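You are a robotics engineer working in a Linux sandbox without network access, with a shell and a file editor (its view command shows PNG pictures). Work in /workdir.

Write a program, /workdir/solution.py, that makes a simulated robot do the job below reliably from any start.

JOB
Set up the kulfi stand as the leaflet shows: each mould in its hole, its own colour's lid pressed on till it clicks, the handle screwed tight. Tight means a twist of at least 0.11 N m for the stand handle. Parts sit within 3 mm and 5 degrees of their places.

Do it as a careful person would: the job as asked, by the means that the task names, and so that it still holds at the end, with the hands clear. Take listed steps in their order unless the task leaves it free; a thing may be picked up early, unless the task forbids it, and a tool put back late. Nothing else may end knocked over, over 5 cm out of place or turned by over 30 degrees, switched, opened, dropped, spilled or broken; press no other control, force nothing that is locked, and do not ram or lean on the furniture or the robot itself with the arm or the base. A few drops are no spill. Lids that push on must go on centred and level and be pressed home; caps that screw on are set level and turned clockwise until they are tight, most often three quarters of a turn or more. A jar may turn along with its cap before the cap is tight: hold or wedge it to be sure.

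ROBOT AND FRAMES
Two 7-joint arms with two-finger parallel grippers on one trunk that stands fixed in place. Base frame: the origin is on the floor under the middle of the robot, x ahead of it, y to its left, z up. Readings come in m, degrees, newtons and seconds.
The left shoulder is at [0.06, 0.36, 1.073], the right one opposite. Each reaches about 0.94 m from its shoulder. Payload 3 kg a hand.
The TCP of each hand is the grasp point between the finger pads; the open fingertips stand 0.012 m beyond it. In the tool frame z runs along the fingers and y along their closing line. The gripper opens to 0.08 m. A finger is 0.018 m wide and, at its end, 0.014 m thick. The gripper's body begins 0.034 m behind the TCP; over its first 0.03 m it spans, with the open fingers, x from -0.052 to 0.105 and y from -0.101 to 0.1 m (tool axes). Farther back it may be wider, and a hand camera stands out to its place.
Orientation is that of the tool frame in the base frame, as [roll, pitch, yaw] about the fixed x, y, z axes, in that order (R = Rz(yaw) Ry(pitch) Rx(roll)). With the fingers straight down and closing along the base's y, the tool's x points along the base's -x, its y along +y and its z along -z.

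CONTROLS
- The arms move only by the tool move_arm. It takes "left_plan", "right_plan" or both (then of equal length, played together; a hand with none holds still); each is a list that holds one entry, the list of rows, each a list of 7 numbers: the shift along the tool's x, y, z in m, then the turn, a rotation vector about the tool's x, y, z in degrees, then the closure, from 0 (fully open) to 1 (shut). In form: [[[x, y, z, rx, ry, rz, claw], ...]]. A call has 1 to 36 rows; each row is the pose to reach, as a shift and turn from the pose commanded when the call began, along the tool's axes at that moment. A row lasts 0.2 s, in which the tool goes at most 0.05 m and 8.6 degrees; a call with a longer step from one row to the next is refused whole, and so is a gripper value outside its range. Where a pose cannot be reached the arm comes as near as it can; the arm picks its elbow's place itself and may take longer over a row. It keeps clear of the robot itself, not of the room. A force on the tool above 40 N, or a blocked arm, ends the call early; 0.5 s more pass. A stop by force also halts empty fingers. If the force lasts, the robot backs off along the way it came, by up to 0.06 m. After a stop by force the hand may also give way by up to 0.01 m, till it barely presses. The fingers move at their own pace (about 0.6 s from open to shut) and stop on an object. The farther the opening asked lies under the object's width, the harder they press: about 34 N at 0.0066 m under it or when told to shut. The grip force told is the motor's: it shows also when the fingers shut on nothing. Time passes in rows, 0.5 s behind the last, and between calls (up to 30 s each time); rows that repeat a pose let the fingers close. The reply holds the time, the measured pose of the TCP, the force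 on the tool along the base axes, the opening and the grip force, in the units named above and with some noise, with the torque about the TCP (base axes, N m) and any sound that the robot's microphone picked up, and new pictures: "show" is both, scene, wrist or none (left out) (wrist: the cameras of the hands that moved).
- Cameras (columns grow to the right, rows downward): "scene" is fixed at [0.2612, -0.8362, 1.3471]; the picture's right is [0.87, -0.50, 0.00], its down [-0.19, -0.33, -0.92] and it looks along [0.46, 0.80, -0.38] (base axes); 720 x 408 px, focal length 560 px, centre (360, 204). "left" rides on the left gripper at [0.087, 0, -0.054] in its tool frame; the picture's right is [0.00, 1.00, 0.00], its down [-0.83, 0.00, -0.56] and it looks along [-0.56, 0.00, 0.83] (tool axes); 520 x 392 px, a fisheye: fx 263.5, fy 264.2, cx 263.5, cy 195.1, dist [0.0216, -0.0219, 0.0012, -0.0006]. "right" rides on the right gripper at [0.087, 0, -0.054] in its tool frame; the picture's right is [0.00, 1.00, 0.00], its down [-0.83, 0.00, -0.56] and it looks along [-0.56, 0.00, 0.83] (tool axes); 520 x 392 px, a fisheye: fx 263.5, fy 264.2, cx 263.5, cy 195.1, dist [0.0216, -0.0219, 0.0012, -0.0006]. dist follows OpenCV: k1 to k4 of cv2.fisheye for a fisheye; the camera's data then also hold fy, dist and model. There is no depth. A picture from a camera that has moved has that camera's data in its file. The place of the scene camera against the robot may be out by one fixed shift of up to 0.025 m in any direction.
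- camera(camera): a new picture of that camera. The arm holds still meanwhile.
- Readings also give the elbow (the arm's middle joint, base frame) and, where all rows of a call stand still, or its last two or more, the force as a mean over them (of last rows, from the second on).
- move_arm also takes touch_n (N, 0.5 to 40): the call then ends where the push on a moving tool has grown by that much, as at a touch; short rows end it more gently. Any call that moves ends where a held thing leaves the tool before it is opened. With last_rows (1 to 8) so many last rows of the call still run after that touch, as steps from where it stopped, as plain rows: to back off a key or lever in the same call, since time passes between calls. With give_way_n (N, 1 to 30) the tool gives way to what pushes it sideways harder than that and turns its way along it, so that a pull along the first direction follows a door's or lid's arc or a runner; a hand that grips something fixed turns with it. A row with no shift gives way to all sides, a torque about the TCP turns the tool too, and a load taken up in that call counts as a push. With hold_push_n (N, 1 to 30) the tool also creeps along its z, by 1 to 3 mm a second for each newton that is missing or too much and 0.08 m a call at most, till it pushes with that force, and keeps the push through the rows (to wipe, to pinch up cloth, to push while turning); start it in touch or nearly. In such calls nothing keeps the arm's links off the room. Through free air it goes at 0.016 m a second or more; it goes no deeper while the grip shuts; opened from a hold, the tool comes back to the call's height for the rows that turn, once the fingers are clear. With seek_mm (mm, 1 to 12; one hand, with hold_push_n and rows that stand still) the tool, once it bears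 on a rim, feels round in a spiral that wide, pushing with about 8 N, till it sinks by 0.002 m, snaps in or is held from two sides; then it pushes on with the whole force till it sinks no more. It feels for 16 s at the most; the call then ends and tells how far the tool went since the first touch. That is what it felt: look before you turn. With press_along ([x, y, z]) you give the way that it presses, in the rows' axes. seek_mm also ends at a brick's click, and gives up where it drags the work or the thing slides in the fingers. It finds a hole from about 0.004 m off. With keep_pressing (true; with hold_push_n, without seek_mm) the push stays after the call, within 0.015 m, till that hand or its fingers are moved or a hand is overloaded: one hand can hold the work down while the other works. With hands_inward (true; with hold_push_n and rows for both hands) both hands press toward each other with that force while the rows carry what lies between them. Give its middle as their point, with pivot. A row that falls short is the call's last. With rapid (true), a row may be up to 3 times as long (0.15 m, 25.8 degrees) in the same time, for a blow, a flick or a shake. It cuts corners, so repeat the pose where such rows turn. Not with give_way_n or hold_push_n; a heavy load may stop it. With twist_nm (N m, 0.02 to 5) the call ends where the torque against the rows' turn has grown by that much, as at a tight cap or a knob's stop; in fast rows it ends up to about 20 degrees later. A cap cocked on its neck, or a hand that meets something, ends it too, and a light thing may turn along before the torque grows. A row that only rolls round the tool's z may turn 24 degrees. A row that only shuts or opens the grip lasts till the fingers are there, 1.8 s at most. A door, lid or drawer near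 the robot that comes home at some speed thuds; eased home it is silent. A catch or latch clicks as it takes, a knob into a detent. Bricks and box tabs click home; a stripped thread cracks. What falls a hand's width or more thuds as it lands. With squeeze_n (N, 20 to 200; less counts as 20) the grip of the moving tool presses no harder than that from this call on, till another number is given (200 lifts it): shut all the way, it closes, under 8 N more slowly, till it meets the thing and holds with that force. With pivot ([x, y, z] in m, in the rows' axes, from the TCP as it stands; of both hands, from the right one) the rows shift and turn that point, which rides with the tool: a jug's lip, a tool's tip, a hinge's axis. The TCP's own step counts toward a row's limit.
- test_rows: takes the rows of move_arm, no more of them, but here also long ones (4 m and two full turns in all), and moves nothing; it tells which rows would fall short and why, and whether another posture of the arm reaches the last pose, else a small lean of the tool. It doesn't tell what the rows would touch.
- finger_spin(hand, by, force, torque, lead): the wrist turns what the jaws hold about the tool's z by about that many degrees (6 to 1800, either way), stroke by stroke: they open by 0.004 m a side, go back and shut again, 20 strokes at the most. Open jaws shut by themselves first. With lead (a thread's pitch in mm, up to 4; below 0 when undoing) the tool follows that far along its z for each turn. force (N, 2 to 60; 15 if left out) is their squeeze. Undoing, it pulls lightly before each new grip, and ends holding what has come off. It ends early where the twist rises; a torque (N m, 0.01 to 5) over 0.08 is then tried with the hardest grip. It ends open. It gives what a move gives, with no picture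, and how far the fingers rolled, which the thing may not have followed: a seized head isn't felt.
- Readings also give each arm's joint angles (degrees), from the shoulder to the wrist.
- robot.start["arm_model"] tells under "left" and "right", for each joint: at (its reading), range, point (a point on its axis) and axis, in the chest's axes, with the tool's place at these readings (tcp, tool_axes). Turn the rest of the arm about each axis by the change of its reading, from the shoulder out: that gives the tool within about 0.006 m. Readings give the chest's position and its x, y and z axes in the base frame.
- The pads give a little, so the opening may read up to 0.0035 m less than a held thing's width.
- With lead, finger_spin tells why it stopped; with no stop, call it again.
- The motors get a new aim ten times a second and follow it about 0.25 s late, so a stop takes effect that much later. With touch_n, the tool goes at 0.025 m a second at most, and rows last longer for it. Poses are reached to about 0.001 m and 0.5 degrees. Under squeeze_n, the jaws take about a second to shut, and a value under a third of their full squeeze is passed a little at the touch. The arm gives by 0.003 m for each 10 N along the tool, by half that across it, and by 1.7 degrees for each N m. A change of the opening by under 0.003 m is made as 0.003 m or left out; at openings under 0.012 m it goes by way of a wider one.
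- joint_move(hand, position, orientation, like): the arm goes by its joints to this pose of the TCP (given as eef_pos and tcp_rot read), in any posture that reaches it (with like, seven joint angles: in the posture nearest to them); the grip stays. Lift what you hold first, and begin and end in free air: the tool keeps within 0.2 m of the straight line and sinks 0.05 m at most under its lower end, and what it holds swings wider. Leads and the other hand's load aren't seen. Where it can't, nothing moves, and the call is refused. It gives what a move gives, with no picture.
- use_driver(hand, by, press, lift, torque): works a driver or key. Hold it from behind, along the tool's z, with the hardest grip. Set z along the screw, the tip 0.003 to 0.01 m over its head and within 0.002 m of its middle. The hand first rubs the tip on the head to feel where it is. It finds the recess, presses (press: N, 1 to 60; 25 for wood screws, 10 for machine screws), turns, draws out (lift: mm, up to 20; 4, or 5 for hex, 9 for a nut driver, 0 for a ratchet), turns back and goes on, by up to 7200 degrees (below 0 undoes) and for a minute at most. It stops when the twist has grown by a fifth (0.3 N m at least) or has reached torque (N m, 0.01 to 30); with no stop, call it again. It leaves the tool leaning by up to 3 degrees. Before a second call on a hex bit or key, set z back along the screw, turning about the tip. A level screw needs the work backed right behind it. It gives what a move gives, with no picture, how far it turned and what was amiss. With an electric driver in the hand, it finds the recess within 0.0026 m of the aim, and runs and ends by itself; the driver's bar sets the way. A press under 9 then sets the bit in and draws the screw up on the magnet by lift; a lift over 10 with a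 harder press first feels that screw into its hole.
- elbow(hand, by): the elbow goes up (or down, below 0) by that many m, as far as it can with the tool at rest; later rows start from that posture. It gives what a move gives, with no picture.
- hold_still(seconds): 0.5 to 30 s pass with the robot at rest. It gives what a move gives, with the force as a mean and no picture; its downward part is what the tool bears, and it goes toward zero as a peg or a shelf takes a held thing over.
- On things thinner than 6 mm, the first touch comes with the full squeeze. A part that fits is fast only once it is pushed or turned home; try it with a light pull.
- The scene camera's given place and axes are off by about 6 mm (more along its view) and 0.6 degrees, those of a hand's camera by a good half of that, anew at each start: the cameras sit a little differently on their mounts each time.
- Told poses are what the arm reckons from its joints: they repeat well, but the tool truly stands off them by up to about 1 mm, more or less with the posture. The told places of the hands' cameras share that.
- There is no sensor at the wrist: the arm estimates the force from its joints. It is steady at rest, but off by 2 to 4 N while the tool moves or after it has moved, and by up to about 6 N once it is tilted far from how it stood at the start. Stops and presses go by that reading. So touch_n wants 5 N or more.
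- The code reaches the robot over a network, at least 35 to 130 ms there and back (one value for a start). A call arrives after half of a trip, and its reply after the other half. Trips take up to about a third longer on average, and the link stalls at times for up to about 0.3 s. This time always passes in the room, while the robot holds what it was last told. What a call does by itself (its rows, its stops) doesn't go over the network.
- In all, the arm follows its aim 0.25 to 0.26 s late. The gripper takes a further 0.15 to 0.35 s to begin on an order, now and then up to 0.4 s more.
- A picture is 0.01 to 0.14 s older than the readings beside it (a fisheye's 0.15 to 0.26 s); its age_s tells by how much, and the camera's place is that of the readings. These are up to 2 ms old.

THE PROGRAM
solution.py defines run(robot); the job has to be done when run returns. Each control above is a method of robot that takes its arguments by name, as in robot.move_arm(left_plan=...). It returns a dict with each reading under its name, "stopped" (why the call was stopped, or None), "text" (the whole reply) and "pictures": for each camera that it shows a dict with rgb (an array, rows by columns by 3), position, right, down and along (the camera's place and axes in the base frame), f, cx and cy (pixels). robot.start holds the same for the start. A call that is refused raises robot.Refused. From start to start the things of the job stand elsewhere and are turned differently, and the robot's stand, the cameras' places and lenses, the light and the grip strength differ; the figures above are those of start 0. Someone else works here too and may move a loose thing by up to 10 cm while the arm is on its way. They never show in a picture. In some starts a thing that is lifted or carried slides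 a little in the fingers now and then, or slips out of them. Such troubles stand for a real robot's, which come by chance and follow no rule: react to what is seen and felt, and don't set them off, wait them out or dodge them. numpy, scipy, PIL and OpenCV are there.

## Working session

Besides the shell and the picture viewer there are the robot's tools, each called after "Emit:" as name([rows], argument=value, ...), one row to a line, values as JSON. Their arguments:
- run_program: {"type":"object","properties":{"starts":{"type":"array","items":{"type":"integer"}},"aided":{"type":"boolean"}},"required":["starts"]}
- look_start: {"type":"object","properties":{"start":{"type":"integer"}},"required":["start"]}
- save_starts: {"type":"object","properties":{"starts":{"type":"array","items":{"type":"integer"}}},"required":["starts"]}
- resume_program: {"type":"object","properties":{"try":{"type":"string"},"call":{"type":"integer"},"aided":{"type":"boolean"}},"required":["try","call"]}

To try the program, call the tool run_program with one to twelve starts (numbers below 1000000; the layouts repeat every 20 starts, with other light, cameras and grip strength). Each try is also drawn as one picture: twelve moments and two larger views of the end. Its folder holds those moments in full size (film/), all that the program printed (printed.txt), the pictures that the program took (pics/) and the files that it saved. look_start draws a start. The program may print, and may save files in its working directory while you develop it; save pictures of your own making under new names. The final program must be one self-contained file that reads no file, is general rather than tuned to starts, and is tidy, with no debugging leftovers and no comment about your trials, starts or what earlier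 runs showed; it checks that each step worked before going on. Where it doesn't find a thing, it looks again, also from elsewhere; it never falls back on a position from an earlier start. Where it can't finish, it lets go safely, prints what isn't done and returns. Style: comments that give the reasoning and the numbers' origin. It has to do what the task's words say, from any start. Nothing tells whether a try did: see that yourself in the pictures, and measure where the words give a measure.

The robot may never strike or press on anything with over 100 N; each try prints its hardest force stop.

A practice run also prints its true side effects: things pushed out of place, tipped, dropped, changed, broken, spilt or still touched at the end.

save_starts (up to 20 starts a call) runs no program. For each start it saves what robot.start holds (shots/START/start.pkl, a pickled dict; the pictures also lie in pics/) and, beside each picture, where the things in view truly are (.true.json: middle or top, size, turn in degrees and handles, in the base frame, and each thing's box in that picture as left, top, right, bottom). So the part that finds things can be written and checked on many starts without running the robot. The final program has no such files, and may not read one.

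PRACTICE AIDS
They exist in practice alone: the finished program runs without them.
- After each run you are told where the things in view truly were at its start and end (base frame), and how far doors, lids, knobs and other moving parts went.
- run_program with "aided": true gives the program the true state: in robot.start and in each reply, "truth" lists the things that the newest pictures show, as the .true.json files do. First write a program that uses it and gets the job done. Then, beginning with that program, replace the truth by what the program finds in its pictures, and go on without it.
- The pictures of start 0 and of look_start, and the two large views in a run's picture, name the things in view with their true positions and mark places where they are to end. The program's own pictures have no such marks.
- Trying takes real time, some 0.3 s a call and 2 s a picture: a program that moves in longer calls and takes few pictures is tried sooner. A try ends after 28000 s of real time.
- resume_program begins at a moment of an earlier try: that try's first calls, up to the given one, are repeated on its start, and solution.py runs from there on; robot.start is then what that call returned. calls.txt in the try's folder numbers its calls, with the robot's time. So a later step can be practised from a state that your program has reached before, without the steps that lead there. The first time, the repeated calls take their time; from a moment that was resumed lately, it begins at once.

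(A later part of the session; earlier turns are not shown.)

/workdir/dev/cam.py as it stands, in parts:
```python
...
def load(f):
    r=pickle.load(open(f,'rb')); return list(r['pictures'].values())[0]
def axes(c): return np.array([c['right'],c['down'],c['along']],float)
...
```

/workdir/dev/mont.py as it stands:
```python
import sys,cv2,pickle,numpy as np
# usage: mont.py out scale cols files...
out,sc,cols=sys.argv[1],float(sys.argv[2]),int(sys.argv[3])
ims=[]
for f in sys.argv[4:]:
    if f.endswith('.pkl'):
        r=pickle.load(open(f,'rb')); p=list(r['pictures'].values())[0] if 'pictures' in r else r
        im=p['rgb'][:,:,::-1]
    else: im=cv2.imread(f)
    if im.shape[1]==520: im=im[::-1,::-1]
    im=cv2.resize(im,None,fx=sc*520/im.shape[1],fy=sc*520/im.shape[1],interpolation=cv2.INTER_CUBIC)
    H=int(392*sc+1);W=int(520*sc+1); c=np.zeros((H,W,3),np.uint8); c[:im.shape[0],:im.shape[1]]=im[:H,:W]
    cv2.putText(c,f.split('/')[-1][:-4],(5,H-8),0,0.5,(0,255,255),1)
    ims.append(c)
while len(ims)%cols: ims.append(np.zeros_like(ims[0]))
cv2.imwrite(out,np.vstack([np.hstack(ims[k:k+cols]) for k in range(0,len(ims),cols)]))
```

View /workdir/v/a.png

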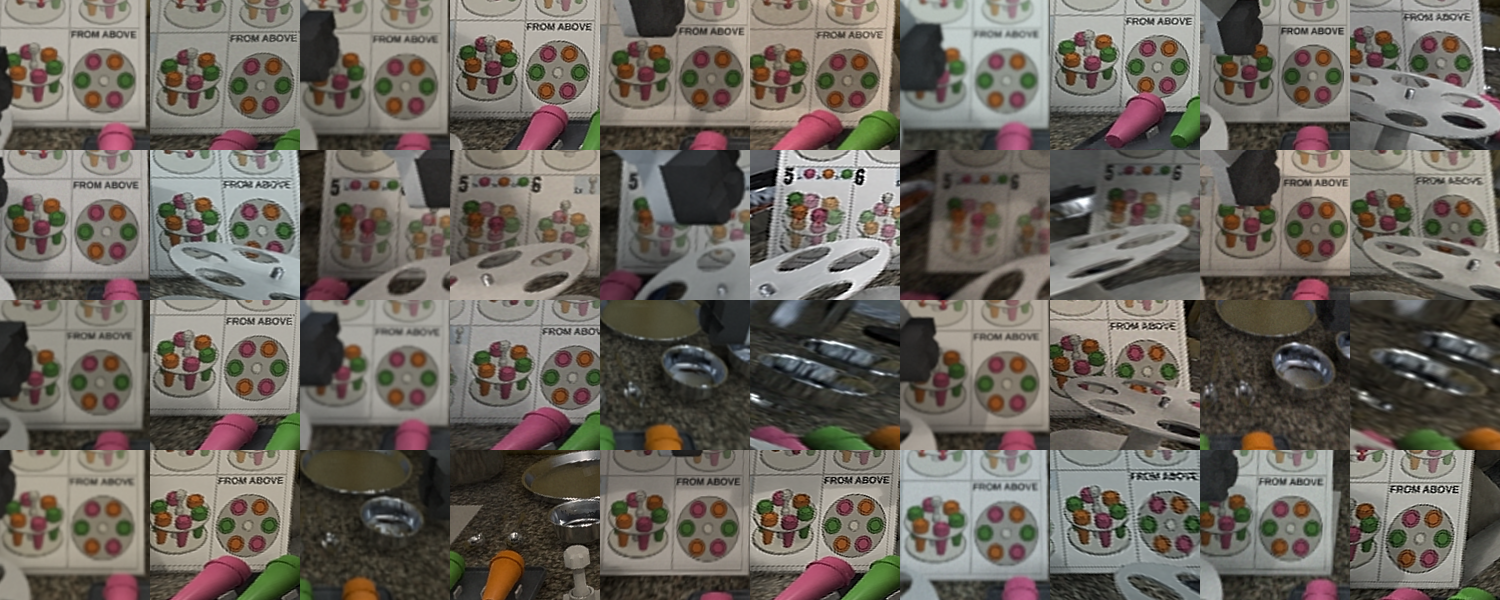

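```bash
mkdir -p /workdir/src; cd /workdir; cat > src/a_geom.py <<'E'
from dataclasses import dataclass
from functools import cached_property

import cv2
import numpy as np
from scipy.ndimage import gaussian_filter1d
from scipy.spatial.transform import Rotation

X, Y, Z = np.eye(3)
WORKTOP = 0.860
TRAY_FLOOR = WORKTOP + 0.004
PLATE_TOP = WORKTOP + 0.082
PLATE_THICKNESS = 0.003
PLATE_RADIUS = 0.089
HOLE_RING = 0.060
HOLE_RADIUS = 0.0205
HUES = {"pink": 340, "orange": 30, "green": 101}
MOULD = ((-0.088, -0.018, 0.011, 0.020), (-0.018, -0.014, 0.023, 0.023), (-0.014, 0.0, 0.020, 0.020))
LID = ((-0.018, 0.0, 0.023, 0.023),)
HANDLE = ((-0.075, -0.060, 0.0125, 0.0125), (-0.060, -0.020, 0.0075, 0.0075), (-0.020, 0.0, 0.016, 0.016))


def unit(v):
    return v / (np.linalg.norm(v, axis=-1, keepdims=True) + 1e-12)


def turn(axis, degrees):
    return Rotation.from_rotvec(np.multiply(axis, degrees), degrees=True).as_matrix()


def heading(degrees):
    a = np.radians(degrees)
    return np.stack([np.cos(a), np.sin(a), np.zeros_like(a)], -1)


def angle_between(a, b):
    return np.degrees(np.arctan2(np.linalg.norm(np.cross(a, b)), a @ b))


def swing(a, b):
    """The smallest rotation that takes direction a to direction b."""
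    return turn(unit(np.cross(a, b)), angle_between(a, b))


def hand_axes(yaw, lean):
    return turn(Z, yaw) @ turn(Y, 180 - lean)


@dataclass
class Pose:
    at: np.ndarray
    axes: np.ndarray

    @property
    def axis(self):
        return self.axes[:, 2]

    def __matmul__(self, other):
        return Pose(self.at + self.axes @ other.at, self.axes @ other.axes)

    def inverse(self):
        return Pose(-self.axes.T @ self.at, self.axes.T)

    def shifted(self, by):
        return Pose(self.at + by, self.axes)

    def local(self, points):
        return (points - self.at) @ self.axes

    def world(self, points):
        return self.at + points @ self.axes.T


def pointing(at, axis=Z):
    """A pose for a round part, of which only the place and the axis matter."""
    side = unit(np.cross(X if abs(axis[0]) < 0.9 else Y, axis))
    return Pose(np.array(at, float), np.column_stack([side, np.cross(axis, side), axis]))


class View:
    def __init__(self, picture, mount_error):
        self.picture = picture
        self.rgb = picture["rgb"]
        told = Pose(np.array(picture["position"]), np.column_stack([picture[k] for k in ("right", "down", "along")]))
        self.camera = told @ mount_error
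        self.eye = self.camera.at
        self.focal = np.array([picture["f"], picture["fy"]])
        self.centre = np.array([picture["cx"], picture["cy"]])
        self.maps = {}

    def pixels(self, points):
        p = self.camera.local(points)
        r = np.hypot(p[..., 0], p[..., 1]) + 1e-12
        t = np.arctan2(r, p[..., 2])
        bent = t * np.polyval([*self.picture["dist"][::-1], 1], np.minimum(t, 1.5) ** 2)
        return self.centre + self.focal * p[..., :2] * (bent / r)[..., None]

    def shows(self, points):
        uv = self.pixels(points)
        inside = ((uv > 3) & (uv < np.array(self.rgb.shape[1::-1]) - 4)).all(-1)
        return inside & (np.linalg.norm(uv - self.centre, axis=-1) < 255)

    def sample(self, image, points):
        uv = self.pixels(points).astype(np.float32)
        return cv2.remap(image, uv[..., 0], uv[..., 1], cv2.INTER_LINEAR)

    @cached_property
    def smooth(self):
        return cv2.GaussianBlur(self.rgb.astype(np.float32), (0, 0), 0.7)

    def strength(self, colour):
        if colour not in self.maps:
            r, g, b = np.moveaxis(self.smooth, -1, 0)
            chroma = (r - (g + b) / 2) + 0.866j * (g - b)
            if colour == "white":
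                value = (r + g + b) / 3 - abs(chroma)
            else:
                chroma = chroma * np.exp(-1j * np.radians(HUES[colour]))
                value = np.maximum(chroma.real - abs(chroma.imag), 0)
            self.maps[colour] = value.astype(np.float32)
        return self.maps[colour]

    def likeness(self, colour):
        if colour == "white":
            return np.clip(self.strength(colour) / 100, 0, 1)
        share = self.strength(colour) / (self.smooth.max(-1) + 15)
        least = 0.40 if colour == "orange" else 0.15
        return np.clip((share - least) / 0.12, 0, 1)


def pierces(shape, pose, eye, points, upto=np.inf):
    """Tell which sight lines from the eye through the points meet a round part."""
    e, d = pose.local(eye), (points - eye) @ pose.axes
    rise = np.where(abs(d[..., 2]) < 1e-9, 1e-9, d[..., 2])
    met = np.zeros(rise.shape, bool)
    for s0, s1, r0, r1 in shape:
        slope = (r1 - r0) / (s1 - s0)
        ends = (s0 - e[2]) / rise, (s1 - e[2]) / rise
        first, last = np.maximum(np.minimum(*ends), 0), np.minimum(np.maximum(*ends), upto)
        r = r0 + slope * (e[2] - s0)
        a = (d[..., :2] ** 2).sum(-1) - (slope * rise) ** 2
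        b = d[..., :2] @ e[:2] - slope * rise * r
        c = e[:2] @ e[:2] - r * r
        for t in (first, last, np.clip(-b / (a + 1e-15), first, last)):
            met |= (first < last) & (a * t * t + 2 * b * t + c < 0)
    return met


def part_outline(shape, pose, eye):
    e = pose.local(eye)
    points, tangents = [], []
    for s0, s1, r0, r1 in shape:
        for s, r in ((s0, r0), (s1, r1)):
            out = heading(np.linspace(0, 360, int(r * 3000), endpoint=False))
            points.append(r * out + s * Z)
            tangents.append(np.cross(Z, out))
        slope = (r1 - r0) / (s1 - s0)
        graze = (r0 + slope * (e[2] - s0)) / (np.hypot(e[0], e[1]) + 1e-9)
        if abs(graze) < 1:
            s = np.arange(s0 + 0.001, s1, 0.002)[:, None]
            for side in (-1, 1):
                out = heading(np.degrees(np.arctan2(e[1], e[0]) + side * np.arccos(graze)))
                points.append((r0 + slope * (s - s0)) * out + s * Z)
                tangents.append(np.tile(Z + slope * out, (len(s), 1)))
    points = pose.world(np.vstack(points))
    normals = unit(np.cross(np.vstack(tangents) @ pose.axes.T, points - eye))
    ahead, behind = (pierces(shape, pose, eye, points + k * normals) for k in (0.0002, -0.0002))
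    normals[ahead] *= -1
    return points[ahead != behind], normals[ahead != behind]


def plate_outline(pose, eye):
    rim, hole = heading(np.arange(0, 360, 3)), heading(np.arange(0, 360, 8))
    points = pose.world(np.vstack([PLATE_RADIUS * rim] + [HOLE_RING * heading(60 * k) + HOLE_RADIUS * hole for k in range(6)]))
    outward = np.vstack([rim] + [-hole] * 6) @ pose.axes.T
    wall_seen = ((eye - points) * outward).sum(-1) > 0
    points[wall_seen] -= PLATE_THICKNESS * pose.axis
    normals = unit(np.cross(np.cross(pose.axis, outward), points - eye))
    return points, normals * np.sign((normals * outward).sum(-1))[:, None]


def find_edges(view, colour, points, normals, span):
    """Search across an outline, span pixels each way, for the step down from the part's colour."""
    pixel = np.linalg.norm(points - view.eye, axis=-1) / view.focal[0]
    steps = np.arange(-span - 2, span + 2.01, 0.25)
    lines = points[:, None] + (pixel[:, None] * steps)[..., None] * normals[:, None]
    fall = -4 * gaussian_filter1d(view.sample(view.strength(colour), lines), 3, axis=1, order=1, mode="nearest")
    peak = np.zeros(fall.shape, bool)
    peak[:, 1:-1] = (fall[:, 1:-1] >= fall[:, :-2]) & (fall[:, 1:-1] > fall[:, 2:])
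    score = np.where(peak & (abs(steps) <= span), fall * np.exp(-0.5 * (steps / span) ** 2), 0)
    best = np.clip(score.argmax(1), 1, len(steps) - 2)
    before, top, after = (fall[np.arange(len(points)), best + k] for k in (-1, 0, 1))
    offset = steps[best] + 0.25 * np.clip(0.5 * (after - before) / (2 * top - before - after + 1e-9), -1, 1)
    weight = np.where(score.max(1) > 0, np.clip((top - 1.5) / 6, 0, 1), 0)
    return offset * pixel, weight, pixel


def robust_solve(rows, offsets, weights, scale, prior_rows, prior_offsets):
    step = np.zeros(rows.shape[1])
    for soften in (4, 2, 1, 1):
        w = weights / (1 + ((rows @ step - offsets) / (soften * scale)) ** 2) ** 2 / (2 * scale) ** 2
        step = np.linalg.solve((rows.T * w) @ rows + prior_rows.T @ prior_rows,
                               (rows.T * w) @ offsets + prior_rows.T @ prior_offsets)
    return step


def motion_rows(points, normals, about):
    return np.hstack([normals, np.cross(points - about, normals)])


def nudged(pose, step):
    return Pose(pose.at + step[:3], Rotation.from_rotvec(step[3:]).as_matrix() @ pose.axes)


def seen(view, points, screens):
    ok = view.shows(points)
    for shape, pose in screens:
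        ok &= ~pierces(shape, pose, view.eye, points, upto=1.0)
    return ok


def fit(view, outline, colour, guess, leeway, frame=np.eye(3), screens=(), spans=(10, 6, 3, 2)):
    sigma = np.r_[leeway[:3], np.radians(leeway[3:])]
    prior = np.kron(np.eye(2), frame.T) / sigma[:, None]
    pose, moved = guess, np.zeros(6)
    for span in (*spans, None):
        points, normals = outline(pose, view.eye)
        keep = seen(view, points, screens)
        if keep.sum() < 15:
            return pose, 0.0
        points, normals = points[keep], normals[keep]
        offsets, weights, pixel = find_edges(view, colour, points, normals, span or 3)
        if span is None:
            return pose, float(np.mean((weights > 0.2) & (abs(offsets) < 1.2 * pixel)))
        step = robust_solve(motion_rows(points, normals, pose.at), offsets, weights, pixel * max(0.7, span / 4), prior, -prior @ moved)
        pose, moved = nudged(pose, step), moved + step


def calibrate(pictures, stand):
    n = len(pictures)
    error = Pose(np.zeros(3), np.eye(3))
    sigma = np.r_[[0.004] * 3, np.radians([0.5] * 3), 0.02, 0.02, 0.0003, np.radians([0.05, 0.05, 10]), [0.0004] * (3 * n)]
    total = np.zeros(len(sigma))
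    for span in (14, 10, 6, 4, 2, 2):
        blocks = []
        for k, picture in enumerate(pictures):
            view = View(picture, error)
            own = slice(12 + 3 * k, 15 + 3 * k)
            points, normals = plate_outline(stand.shifted(total[own]), view.eye)
            keep = view.shows(points)
            points, normals = points[keep], normals[keep]
            rows = np.zeros((len(points), len(sigma)))
            rows[:, :6] = -motion_rows(view.camera.local(points), normals @ view.camera.axes, 0)
            rows[:, 6:12] = motion_rows(points, normals, stand.at)
            rows[:, own] = normals
            blocks.append((rows, *find_edges(view, "white", points, normals, span)))
        rows, offsets, weights, pixel = (np.concatenate(b) for b in zip(*blocks))
        step = robust_solve(rows, offsets, weights, pixel * max(0.7, span / 4), np.diag(1 / sigma), -total / sigma)
        total += step
        error = error @ nudged(Pose(np.zeros(3), np.eye(3)), step[:6])
        stand = nudged(stand, step[6:12])
    return error, stand, float(np.mean((weights > 0.2) & (abs(offsets) < 1.2 * pixel))), total
E
cat > dev/vt.py <<'E'
import sys,pickle,glob,json
exec(open('/workdir/src/a_geom.py').read())
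np.set_printoptions(suppress=True,precision=2,linewidth=200)
I0=Pose(np.zeros(3),np.eye(3))
def L(f):
    r=pickle.load(open(f,'rb')); return list(r['pictures'].values())[0], r
def stand_true(r):
    t=[t for t in r['truth'] if t['name']=='kulfi stand'][0]
    return Pose(np.r_[t['centre'][:2],PLATE_TOP],turn(Z,t['yaw']+120))
def draw(view,sets,sc=3,crop=True,colour=None):
    im=cv2.resize(view.rgb[:,:,::-1],None,fx=sc,fy=sc,interpolation=cv2.INTER_CUBIC); allp=[]
    for pts,col in sets:
        uv=(view.pixels(pts)+0.5)*sc-0.5; allp.append(uv)
        for u,v in uv: cv2.circle(im,(int(round(u*16)),int(round(v*16))),16,col,-1,cv2.LINE_AA,4)
    if crop:
        a=np.vstack(allp); lo=np.maximum(a.min(0)-20*sc,0).astype(int); hi=(a.max(0)+20*sc).astype(int); im=im[lo[1]:hi[1],lo[0]:hi[0]]
    return im[::-1,::-1]
def sheet(ims,f,cols,W=400,H=400):
    out=[]
    for im in ims:
        s=min(W/im.shape[1],H/im.shape[0]); im=cv2.resize(im,None,fx=s,fy=s,interpolation=cv2.INTER_AREA); c=np.zeros((H,W,3),np.uint8); c[:im.shape[0],:im.shape[1]]=im[:H,:W]; out.append(c)
    while len(out)%cols: out.append(out[0]*0)
    cv2.imwrite(f,np.vstack([np.hstack(out[k:k+cols]) for k in range(0,len(out),cols)]))
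E
cat > /tmp/t.py <<'E'
exec(open('dev/vt.py').read())
import time
ims=[]
for s in (1,2,12,16):
    for h,ks in(('left',(3,4,5,6)),('right',(7,8,9,10))):
        D=[L(f'runs/008_start{s}/{k}_{h}.pkl') for k in ks]; T=stand_true(D[0][1]); t0=time.time()
        e,st,q,tot=calibrate([d[0] for d in D],T)
        print(s,h,'cam',tot[:3]*1e3,np.degrees(tot[3:6]),'stand',tot[6:9]*1e3,np.degrees(tot[11]).round(2),'q %.2f'%q,'views',(tot[12:]*1e3).round(1),'%.1fs'%(time.time()-t0))
        if s==1 and h=='left' or s==12 and h=='right':
            for k in (0,1,2):
                v=View(D[k][0],e); ims.append(draw(v,[(plate_outline(st.shifted(tot[12+3*k:15+3*k]),v.eye)[0],(0,0,255))]))
sheet(ims,'v/a.png',3,560,480)
E
python3 /tmp/t.py
```

```text
1 left cam [-1.07 -0.17 -4.77] [-0.6   0.19  0.45] stand [ 0.05 -1.24 -0.03] -0.18 q 0.74 views [ 0.  -0.1  0.1 -0.  -0.2 -0.1 -0.1  0.2  0.1  0.1  0.1 -0.2] 0.1s
1 right cam [-0.59  1.23 -2.91] [-0.69 -0.22  0.18] stand [-0.05 -0.77  0.04] -0.52 q 0.72 views [-0.1  0.1 -0.2  0.2 -0.2  0.1 -0.1  0.   0.3  0.   0.1 -0.1] 0.1s
2 left cam [ 0.86 -1.22  2.28] [0.16 0.02 0.02] stand [0.32 0.4  0.05] -0.5 q 0.75 views [-0.   0.2  0.1  0.1 -0.4  0.1  0.1  0.2 -0.2 -0.2 -0.   0.1] 0.1s
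2 right cam [ 2.2  -1.09  3.75] [-0.36  0.1   0.03] stand [ 0.09 -0.42  0.09] -0.51 q 0.80 views [-0.2  0.   0.4  0.2  0.   0.1 -0.  -0.4  0.  -0.   0.3 -0.3] 0.1s
12 left cam [ 1.71 -2.32 -0.81] [-0.5   0.13  0.11] stand [-0.63  1.18 -0.01] 0.57 q 0.76 views [-0.2 -0.2 -0.  -0.  -0.1 -0.1  0.2  0.5 -0.1  0.1 -0.2  0.2] 0.1s
12 right cam [-0.4  -3.58  6.38] [-0.09  0.05 -0.01] stand [ 0.01  0.69 -0.  ] 0.18 q 0.80 views [-0.1 -0.2  0.  -0.1  0.1 -0.   0.4  0.  -0.5 -0.2  0.1  0.5] 0.1s
16 left cam [-1.79 -0.96 -3.39] [-0.1   0.33 -0.13] stand [-0.73 -1.6   0.04] -0.02 q 0.73 views [-0.1 -0.   0.2  0.2  0.3 -0.  -0.  -0.2 -0.  -0.1 -0.1 -0.1] 0.1s
16 right cam [-3.63 -1.81  1.77] [-0.6   0.1   0.31] stand [-0.74 -1.19  0.03] -0.39 q 0.74 views [ 0.1 -0.1 -0.2  0.1  0.  -0.  -0.1  0.3 -0.  -0.1 -0.2  0.2] 0.1s
```

View /workdir/v/a.png

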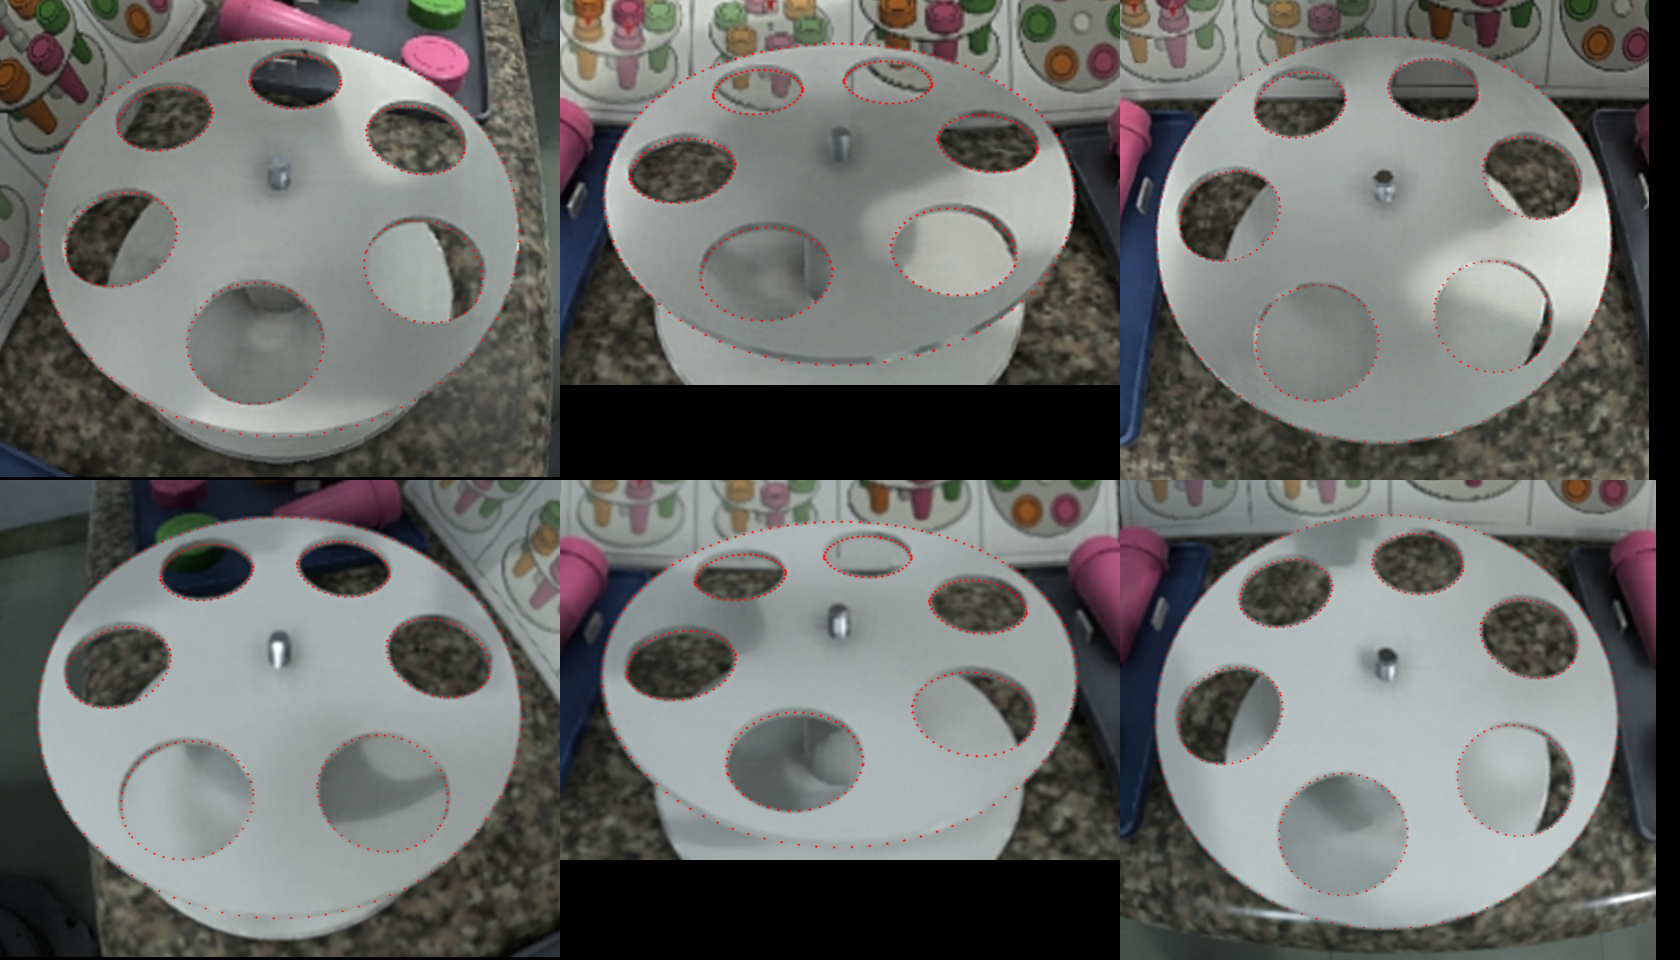

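```bash
cd /workdir; cat > /tmp/t.py <<'E'
exec(open('dev/vt.py').read())
DD=[[L(f'runs/008_start{s}/{k}_{h}.pkl') for k in ks] for s in (1,2,12,16) for h,ks in(('left',(3,4,5,6)),('right',(7,8,9,10)))]
def ev(tag):
    R=[calibrate([d[0] for d in D],stand_true(D[0][1])) for D in DD]; tot=np.array([r[3] for r in R])
    print(tag,'q %.3f'%np.mean([r[2] for r in R]),'cam',tot[:,:3].mean(0)*1e3,np.degrees(tot[:,3:6].mean(0)),'view rms %.2f'%(tot[:,12:].std()*1e3),'stand',tot[:,6:8].mean(0)*1e3,tot[:,6:8].std(0)*1e3)
    return R
for PLATE_THICKNESS in (0,0.001,0.002,0.003,0.004): ev(('th',PLATE_THICKNESS))
PLATE_THICKNESS=0
R=ev('')
# residual by feature, split by wall apparent width
A=[]
for D,(e,st,q,tot) in zip(DD,R):
    for k,d in enumerate(D):
        v=View(d[0],e); P,N=plate_outline(st.shifted(tot[12+3*k:15+3*k]),v.eye); o,w,px=find_edges(v,'white',P,N,6)
        A.append(np.c_[np.arange(len(P))<120,-N[:,2],o*1e3,w])
A=np.vstack(A); A=A[A[:,3]>0.5]
for rim in (1,0):
    for lo in np.arange(-1,1,0.25):
        m=(A[:,0]==rim)&(A[:,1]>=lo)&(A[:,1]<lo+0.25)
        if m.sum()>10: print('rim' if rim else 'hole',lo,m.sum(),np.percentile(A[m,2],[10,25,50,75,90]))
E
python3 /tmp/t.py
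```

```text
('th', 0) q 0.806 cam [-0.26 -0.41  0.32] [-0.13  0.07  0.1 ] view rms 0.21 stand [-0.17 -0.24] [0.39 0.97]
('th', 0.001) q 0.812 cam [-0.52 -0.79  0.61] [-0.13  0.14  0.13] view rms 0.18 stand [-0.23 -0.3 ] [0.38 0.94]
('th', 0.002) q 0.770 cam [-0.69 -1.17  0.55] [-0.23  0.18  0.2 ] view rms 0.18 stand [-0.27 -0.37] [0.38 0.95]
('th', 0.003) q 0.756 cam [-0.34 -1.24  0.29] [-0.35  0.09  0.12] view rms 0.18 stand [-0.21 -0.37] [0.39 0.95]
('th', 0.004) q 0.756 cam [-0.18 -1.07  0.41] [-0.29  0.05  0.11] view rms 0.18 stand [-0.14 -0.33] [0.41 0.95]
 q 0.806 cam [-0.26 -0.41  0.32] [-0.13  0.07  0.1 ] view rms 0.21 stand [-0.17 -0.24] [0.39 0.97]
rim -1.0 650 [-0.42 -0.24 -0.04  0.18  2.9 ]
rim -0.75 1098 [-0.45 -0.31 -0.15 -0.01  0.24]
rim -0.5 548 [-0.43 -0.33 -0.22 -0.11 -0.02]
rim -0.25 660 [-0.12 -0.02  0.11  0.24  0.36]
rim 0.0 419 [-0.61  0.23  0.45  0.66  1.45]
rim 0.25 140 [-0.93 -0.79  0.64  0.96  1.17]
hole -1.0 116 [-0.02  0.29  0.51  3.29  4.71]
hole -0.75 1090 [0.16 0.32 0.47 0.61 0.77]
hole -0.5 938 [0.01 0.14 0.32 0.51 0.72]
hole -0.25 880 [-0.11  0.04  0.23  0.46  0.7 ]
hole 0.0 985 [-0.11  0.12  0.37  0.74  1.09]
hole 0.25 1399 [-0.13  0.08  0.43  1.32  1.84]
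hole 0.5 1801 [-0.18 -0.02  0.22  2.41  2.8 ]
hole 0.75 515 [-0.2  -0.06  0.1   3.03  3.38]
```

```bash
cd /workdir; cat > /tmp/t.py <<'E'
exec(open('dev/vt.py').read())
DD=[[L(f'runs/008_start{s}/{k}_{h}.pkl') for k in ks] for s in (1,2,12,16) for h,ks in(('left',(3,4,5,6)),('right',(7,8,9,10)))]
CAM=Pose(np.array([0.087,0,-0.054]),np.column_stack([[0,1,0],unit(np.array([-0.83,0,-0.56])),unit(np.array([-0.56,0,0.83]))]))
def tcp(e,p=np.array([0,0,0.02])): return (CAM@e).world(CAM.local(p))-p
MODE=0
def plate_outline(pose, eye):
    rim, hole = heading(np.arange(0, 360, 3)), heading(np.arange(0, 360, 8))
    points = pose.world(np.vstack([PLATE_RADIUS * rim] + [HOLE_RING * heading(60 * k) + HOLE_RADIUS * hole for k in range(6)]))
    outward = np.vstack([rim] + [-hole] * 6) @ pose.axes.T
    normals = unit(np.cross(np.cross(pose.axis, outward), points - eye))
    normals*= np.sign((normals * outward).sum(-1))[:, None]
    wall=-0.004*(normals@pose.axis)/(np.linalg.norm(points-eye,axis=1)/263)
    keep=[wall<0.5,(wall<0.5)|(wall>3.5),wall<99,wall<1.5][MODE]
    return points[keep], normals[keep]
def ev(tag,sub=(0,1,2,3),ref=None):
    R=[calibrate([D[k][0] for k in sub],stand_true(D[0][1])) for D in DD]; tot=np.array([r[3] for r in R]); t=np.array([tcp(r[0]) for r in R])*1e3
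    print(tag,sub,'q %.3f'%np.mean([r[2] for r in R]),'rot',np.degrees(tot[:,3:6].mean(0)),np.degrees(tot[:,3:6].std(0)),'vrms %.2f'%(tot[:,12:].std()*1e3),'tcp',t.mean(0),'' if ref is None else ((t-ref).std(0)))
    return t
HOLE_RADIUS=0.0202
ref=ev('ref'); print(ref.T)
for MODE in (0,1,2,3):
    for HOLE_RADIUS in (0.0198,0.020,0.0202,0.0204): ev((MODE,HOLE_RADIUS),ref=ref)
MODE=0; HOLE_RADIUS=0.0202
for PLATE_RADIUS in (0.0885,0.089,0.0895): ev(('R',PLATE_RADIUS),ref=ref)
PLATE_RADIUS=0.089
for HOLE_RING in (0.0595,0.06,0.0605): ev(('ring',HOLE_RING),ref=ref)
HOLE_RING=0.06
for sub in((0,1,3),(0,2,3),(0,3),(0,1),(0,1,2)): ev('sub',sub,ref)
E
python3 /tmp/t.py
```

```text
ref (0, 1, 2, 3) q 0.875 rot [-0.07  0.04  0.09] [0.28 0.15 0.15] vrms 0.19 tcp [-0.25 -0.11  0.36] 
[[ 1.3  -0.99 -0.42 -2.46  1.1  -1.42  1.87 -0.97]
 [-0.8  -0.85  0.92  2.61  1.82 -0.09 -1.12 -3.38]
 [-4.79 -4.36  2.91  3.15 -0.06  7.17 -2.52  1.38]]
(0, 0.0198) (0, 1, 2, 3) q 0.870 rot [0.17 0.02 0.07] [0.28 0.15 0.14] vrms 0.21 tcp [-0.87 -0.02  0.22] [0.04 0.09 0.05]
(0, 0.02) (0, 1, 2, 3) q 0.874 rot [0.06 0.03 0.08] [0.28 0.15 0.14] vrms 0.20 tcp [-0.58 -0.06  0.3 ] [0.02 0.04 0.03]
(0, 0.0202) (0, 1, 2, 3) q 0.875 rot [-0.07  0.04  0.09] [0.28 0.15 0.15] vrms 0.19 tcp [-0.25 -0.11  0.36] [0. 0. 0.]
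(0, 0.0204) (0, 1, 2, 3) q 0.873 rot [-0.19  0.05  0.11] [0.28 0.15 0.15] vrms 0.18 tcp [ 0.1  -0.17  0.4 ] [0.02 0.06 0.03]
(1, 0.0198) (0, 1, 2, 3) q 0.869 rot [0.16 0.01 0.08] [0.28 0.15 0.14] vrms 0.21 tcp [-0.84 -0.02  0.23] [0.05 0.09 0.05]
(1, 0.02) (0, 1, 2, 3) q 0.876 rot [0.04 0.02 0.09] [0.27 0.15 0.15] vrms 0.20 tcp [-0.53 -0.06  0.31] [0.05 0.04 0.03]
(1, 0.0202) (0, 1, 2, 3) q 0.878 rot [-0.08  0.03  0.1 ] [0.27 0.16 0.15] vrms 0.19 tcp [-0.21 -0.11  0.38] [0.04 0.02 0.01]
(1, 0.0204) (0, 1, 2, 3) q 0.876 rot [-0.18  0.05  0.11] [0.28 0.16 0.15] vrms 0.18 tcp [ 0.07 -0.16  0.4 ] [0.02 0.06 0.03]
(2, 0.0198) (0, 1, 2, 3) q 0.813 rot [0.05 0.02 0.04] [0.27 0.14 0.17] vrms 0.20 tcp [-0.51  0.06  0.52] [0.16 0.13 0.07]
(2, 0.02) (0, 1, 2, 3) q 0.829 rot [-0.05  0.07  0.06] [0.27 0.16 0.16] vrms 0.20 tcp [-0.28 -0.07  0.59] [0.1  0.07 0.05]
(2, 0.0202) (0, 1, 2, 3) q 0.824 rot [-0.1   0.08  0.08] [0.28 0.17 0.16] vrms 0.20 tcp [-0.15 -0.13  0.55] [0.09 0.04 0.06]
(2, 0.0204) (0, 1, 2, 3) q 0.812 rot [-0.13  0.07  0.09] [0.29 0.17 0.16] vrms 0.21 tcp [-0.05 -0.16  0.4 ] [0.09 0.08 0.07]
(3, 0.0198) (0, 1, 2, 3) q 0.852 rot [0.14 0.01 0.06] [0.28 0.13 0.14] vrms 0.22 tcp [-0.82  0.03  0.3 ] [0.04 0.1  0.06]
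(3, 0.02) (0, 1, 2, 3) q 0.861 rot [0.03 0.02 0.07] [0.28 0.13 0.15] vrms 0.21 tcp [-0.54 -0.03  0.36] [0.02 0.05 0.03]
(3, 0.0202) (0, 1, 2, 3) q 0.861 rot [-0.08  0.04  0.09] [0.28 0.14 0.15] vrms 0.19 tcp [-0.23 -0.11  0.39] [0.02 0.02 0.02]
(3, 0.0204) (0, 1, 2, 3) q 0.853 rot [-0.19  0.06  0.11] [0.28 0.15 0.16] vrms 0.18 tcp [ 0.1  -0.18  0.39] [0.04 0.07 0.04]
('R', 0.0885) (0, 1, 2, 3) q 0.876 rot [-0.12  0.03  0.08] [0.28 0.16 0.15] vrms 0.19 tcp [-0.36 -0.05  1.09] [0.05 0.06 0.06]
('R', 0.089) (0, 1, 2, 3) q 0.875 rot [-0.07  0.04  0.09] [0.28 0.15 0.15] vrms 0.19 tcp [-0.25 -0.11  0.36] [0. 0. 0.]
('R', 0.0895) (0, 1, 2, 3) q 0.864 rot [-0.02  0.04  0.11] [0.27 0.13 0.15] vrms 0.20 tcp [-0.05 -0.17 -0.5 ] [0.06 0.07 0.05]
('ring', 0.0595) (0, 1, 2, 3) q 0.845 rot [-0.06  0.06  0.12] [0.28 0.12 0.15] vrms 0.17 tcp [-0.32 -0.22  0.46] [0.07 0.09 0.07]
('ring', 0.06) (0, 1, 2, 3) q 0.875 rot [-0.07  0.04  0.09] [0.28 0.15 0.15] vrms 0.19 tcp [-0.25 -0.11  0.36] [0. 0. 0.]
('ring', 0.0605) (0, 1, 2, 3) q 0.876 rot [-0.06  0.02  0.07] [0.29 0.17 0.14] vrms 0.20 tcp [-0.13 -0.01 -0.01] [0.07 0.05 0.07]
sub (0, 1, 3) q 0.868 rot [-0.07  0.06  0.09] [0.27 0.12 0.13] vrms 0.15 tcp [-0.29 -0.11  0.38] [0.07 0.1  0.13]
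sub (0, 2, 3) q 0.902 rot [-0.01  0.06  0.06] [0.28 0.1  0.11] vrms 0.19 tcp [-0.35 -0.1   0.34] [0.04 0.05 0.07]
sub (0, 3) q 0.906 rot [0.01 0.06 0.07] [0.26 0.08 0.11] vrms 0.13 tcp [-0.43 -0.1   0.38] [0.07 0.14 0.16]
sub (0, 1) q 0.846 rot [-0.09  0.06  0.07] [0.26 0.13 0.14] vrms 0.06 tcp [-0.26 -0.04  0.43] [0.27 0.3  0.28]
sub (0, 1, 2) q 0.861 rot [-0.09  0.03  0.09] [0.28 0.17 0.15] vrms 0.15 tcp [-0.16 -0.1   0.37] [0.21 0.19 0.18]
```

```bash
cd /workdir; python3 - <<'E'
s=open('src/a_geom.py').read()
a=s.index('    wall_seen = '); b=s.index('def find_edges')
s=s[:a]+'''    normals = unit(np.cross(np.cross(pose.axis, outward), points - eye))
    return points, normals * np.sign((normals * outward).sum(-1))[:, None]


'''+s[b:]
s=s.replace('HOLE_RADIUS = 0.0205','HOLE_RADIUS = 0.0202').replace('PLATE_THICKNESS = 0.003\n','')
open('src/a_geom.py','w').write(s)
E
cat > /tmp/t.py <<'E'
exec(open('dev/vt.py').read())
from functools import partial
ims=[]; RES={'l':[],'m':[]}; E={'l':[],'m':[]}
for s in (1,2,12,16):
    for h,ks,k0 in(('left',(3,5,6),1),('right',(7,9,10),2)):
        D=[L(f'runs/008_start{s}/{k}_{h}.pkl') for k in ks]; T=stand_true(D[0][1])
        e,st,q,tot=calibrate([d[0] for d in D],T)
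        for p,r in [L(f'runs/008_start{s}/{k0}_{h}.pkl')]+D:
            v=View(p,e); sets=[]
            for t in r['truth']:
                c=t['name'].split()[0]
                if c not in HUES or (t['centre'][1]>T.at[1])!=(h=='left'): continue
                C=np.array(t['centre'])
                if 'lid' in t['name']: k='l'; sh=LID; g=pointing(np.r_[C[:2],0.882]); lee=[.005,.005,.003,.1,.1,1]
                else:
                    ax=turn(Z,t['yaw']+90)@turn(Y,-9)@X; k='m'; sh=MOULD; g=pointing(C+0.044*ax,ax); lee=[.005,.005,.003,2,2,5]
                if p is not D[1][0] and any(p is d[0] for d in D): continue
                if any(p is d[0] for d in D): continue
                f,q=fit(v,partial(part_outline,sh),c,g,lee)
                P,N=part_outline(sh,f,v.eye); o,w,px=find_edges(v,c,P,N,3); sets.append((P,(255,255,255)))
                cen=lambda f:f.at-(0.044 if k=='m' else 0)*f.axis
                E[k].append(np.r_[(cen(f)-cen(g)-tot[6:9])*1e3,(f.axis-g.axis)[1:]*57.3,q])
                RES[k].append(np.c_[f.local(P)[:,2],np.hypot(*f.local(P)[:,:2].T),N@f.axis,o*1e3,w])
            if sets and s in(1,16): ims.append(draw(v,sets,4))
for k in E: print(k,np.mean(E[k],0),np.std(E[k],0),np.min(E[k],0)[-1])
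for k in RES:
    A=np.vstack(RES[k]); A=A[A[:,4]>0.3]
    for s in np.unique((A[:,0]*1e3).round()):
      for lo,hi in((-1.1,-.5),(-.5,.5),(.5,1.1)):
        m=((A[:,0]*1e3).round()==s)&(A[:,2]>lo)&(A[:,2]<=hi)
        if m.sum()>20 and (s>-20 or s<-86 or s%10==5): print(k,s,lo,m.sum(),np.percentile(A[m,3],[25,50,75]))
sheet(ims,'v/a.png',2,760,560)
E
python3 /tmp/t.py
```

```text
l [ 0.   -0.1  -1.71 -0.   -0.    0.8 ] [0.52 0.56 0.73 0.   0.   0.13] 0.5434782608695652
m [ 4.32 -0.52 -5.   -2.06  0.2   0.94] [1.35 1.43 1.36 0.61 0.5  0.05] 0.7987012987012987
l -18.0 -0.5 680 [-2.45 -1.3  -0.5 ]
l -17.0 -0.5 48 [-0.78 -0.4  -0.28]
l -15.0 -0.5 48 [-0.56 -0.29 -0.13]
l -13.0 -0.5 48 [-0.46 -0.19 -0.  ]
l -11.0 -0.5 48 [-0.38 -0.06  0.1 ]
l -9.0 -0.5 48 [-0.26 -0.02  0.15]
l -7.0 -0.5 48 [-0.15  0.06  0.21]
l -5.0 -0.5 48 [-0.13  0.09  0.27]
l -3.0 -0.5 48 [-0.07  0.12  0.29]
l -1.0 -0.5 48 [-0.02  0.14  0.33]
l -0.0 -0.5 900 [-0.2  -0.08  0.06]
l -0.0 0.5 104 [-0.31 -0.16 -0.02]
m -88.0 -1.1 334 [-1.33 -0.79 -0.34]
m -88.0 -0.5 80 [-0.83 -0.36  0.13]
m -87.0 -0.5 47 [-0.64 -0.23 -0.03]
m -85.0 -0.5 48 [-0.5  -0.25 -0.07]
m -75.0 -0.5 48 [-0.4  -0.16 -0.05]
m -65.0 -0.5 48 [-0.32 -0.19 -0.08]
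m -55.0 -0.5 48 [-0.38 -0.25 -0.01]
m -45.0 -0.5 48 [-0.47 -0.33 -0.17]
m -35.0 -0.5 48 [-0.54 -0.33 -0.18]
m -25.0 -0.5 38 [-0.37 -0.26 -0.04]
m -18.0 -1.1 145 [-1.07 -0.53 -0.23]
m -18.0 -0.5 243 [-1.96 -1.33 -0.72]
m -17.0 -0.5 48 [-1.75 -1.04 -0.55]
m -15.0 -0.5 48 [-1.35 -0.69 -0.2 ]
m -14.0 -0.5 252 [-0.88 -0.35  0.02]
m -14.0 0.5 88 [0.06 0.53 0.79]
m -7.0 -0.5 32 [0.1  0.39 0.63]
m -5.0 -0.5 48 [-0.22  0.    0.41]
m -3.0 -0.5 48 [-0.5  -0.23  0.02]
m -1.0 -0.5 48 [-0.71 -0.45 -0.19]
m 0.0 -0.5 237 [-0.9  -0.63 -0.34]
m 0.0 0.5 518 [-0.72 -0.52 -0.34]
```

View /workdir/v/a.png

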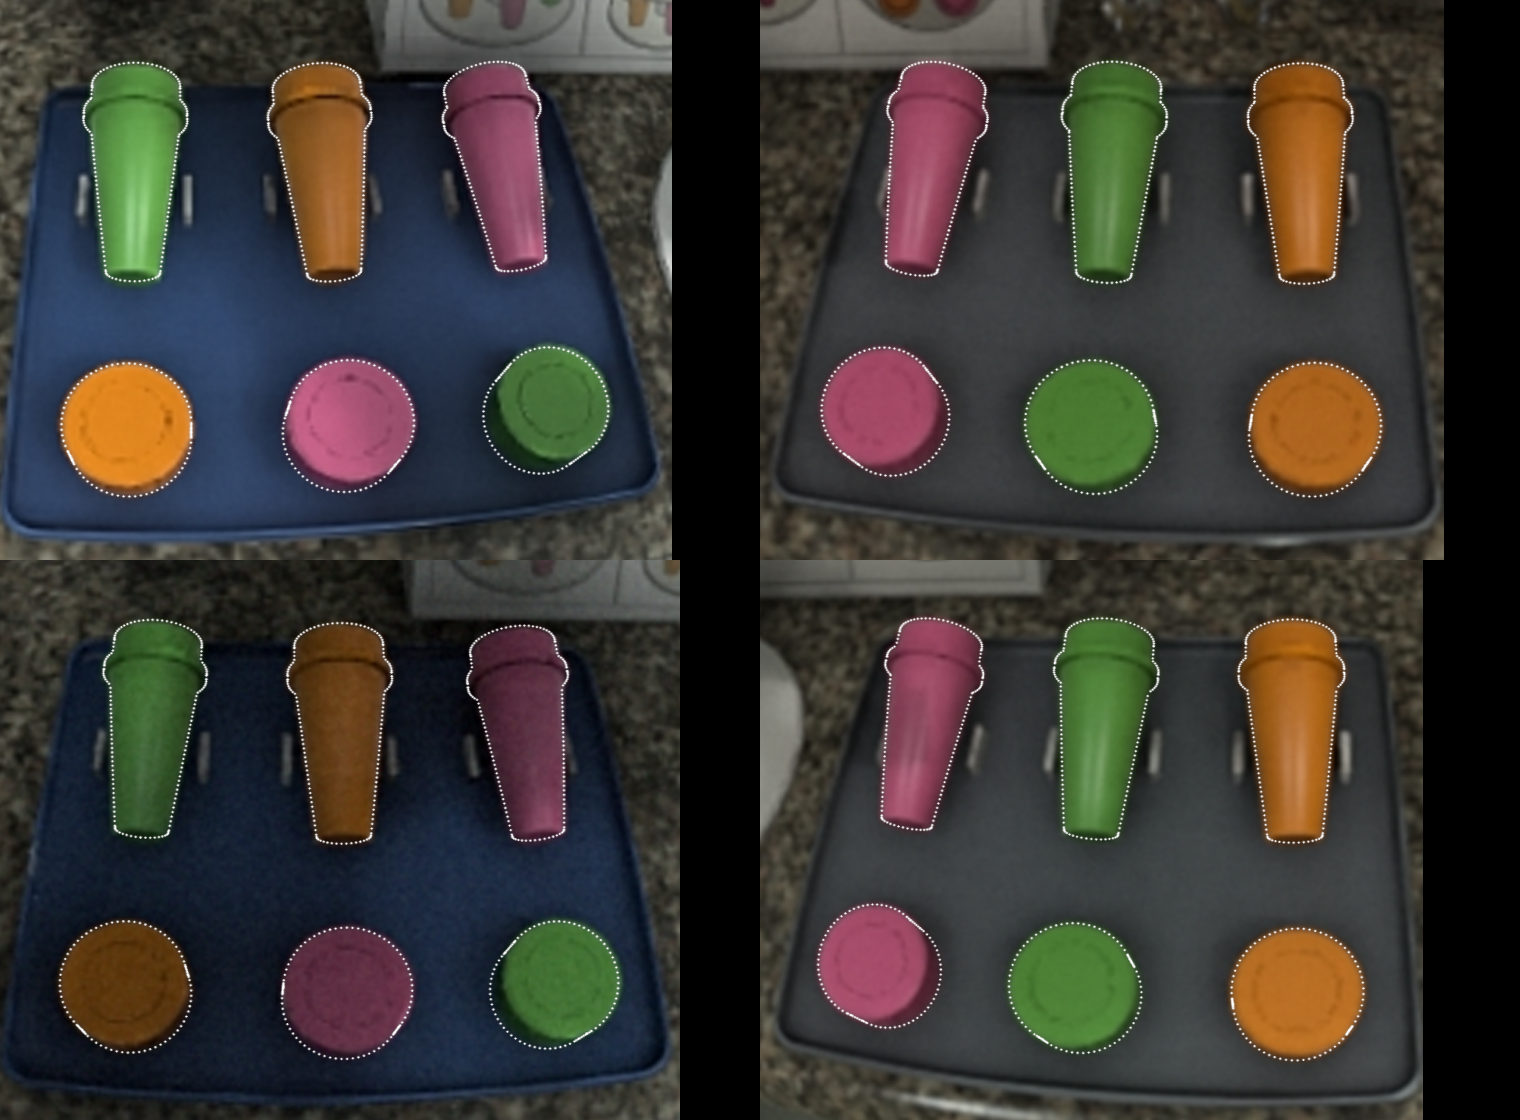

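```bash
cd /workdir; cat > /tmp/t.py <<'E'
exec(open('dev/vt.py').read())
from functools import partial
ims=[]; RES=[]; LI=[]
def ring(r,pose,eye):
    out=heading(np.arange(0,360,5))@pose.axes.T; P=pose.at+r*out; N=unit(np.cross(np.cross(pose.axis,out),P-eye)); return P,N*np.sign((N*out).sum(-1))[:,None]
for s in (1,2,12,16):
    for h,ks,k0 in(('left',(3,5,6),1),('right',(7,9,10),2)):
        D=[L(f'runs/008_start{s}/{k}_{h}.pkl') for k in ks]; T=stand_true(D[0][1])
        e,st,q,tot=calibrate([d[0] for d in D],T)
        for i,(p,r) in enumerate([L(f'runs/008_start{s}/{k0}_{h}.pkl')]+D):
            v=View(p,e); sets=[]
            for t in r['truth']:
                c=t['name'].split()[0]
                if c not in HUES: continue
                C=np.array(t['centre'])+tot[6:9]
                if np.linalg.norm(C-v.eye)>0.27: continue
                if 'lid' in t['name']:
                    g=pointing(np.r_[C[:2],0.882]); f,q=fit(v,partial(ring,0.023),c,g,[.005,.005,.0001,.1,.1,1],spans=(4,3,2,2))
                    P,N=ring(0.023,f,v.eye); o,w,px=find_edges(v,c,P,N,3); d=unit((f.at-v.eye)*[1,1,0])
                    if q>0.6: LI.append([i,(f.at-g.at)@d*1e3,(f.at-g.at)@np.cross(Z,d)*1e3,np.median(o[w>.3])*1e3,q])
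                elif i==0:
                    ax=turn(Z,t['yaw']+90)@turn(Y,-9)@X; f=pointing(C+0.044*ax,ax)
                    P,N=part_outline(MOULD,f,v.eye); o,w,px=find_edges(v,c,P,N,4); sets.append((P,(255,255,255)))
                    RES.append(np.c_[f.local(P)[:,2],np.hypot(*f.local(P)[:,:2].T),N@f.axis,o*1e3,w])
LI=np.array(LI)
for m in (LI[:,0]==0,LI[:,0]>0): print(m.sum(),LI[m].mean(0),LI[m].std(0))
A=np.vstack(RES); A=A[A[:,4]>0.3]
for s in np.unique((A[:,0]*1e3).round()):
      for lo,hi in((-1.1,-.5),(-.5,.5),(.5,1.1)):
        m=((A[:,0]*1e3).round()==s)&(A[:,2]>lo)&(A[:,2]<=hi)
        if m.sum()>20 and (s>-20 or s<-86 or s%10==5): print(s,lo,m.sum(),np.percentile(A[m,3],[25,50,75]))
E
python3 /tmp/t.py; python3 dev/mont.py v/a.png 0.8 4 $(ls runs/004_start0/{1,2,4,7,8,11,13,17,18,20,21,23}_*.pkl)
```

```text
Traceback (most recent call last):
  File "/tmp/t.py", line 26, in <module>
    for m in (LI[:,0]==0,LI[:,0]>0): print(m.sum(),LI[m].mean(0),LI[m].std(0))
              ~~^^^^^
IndexError: too many indices for array: array is 1-dimensional, but 2 were indexed
```

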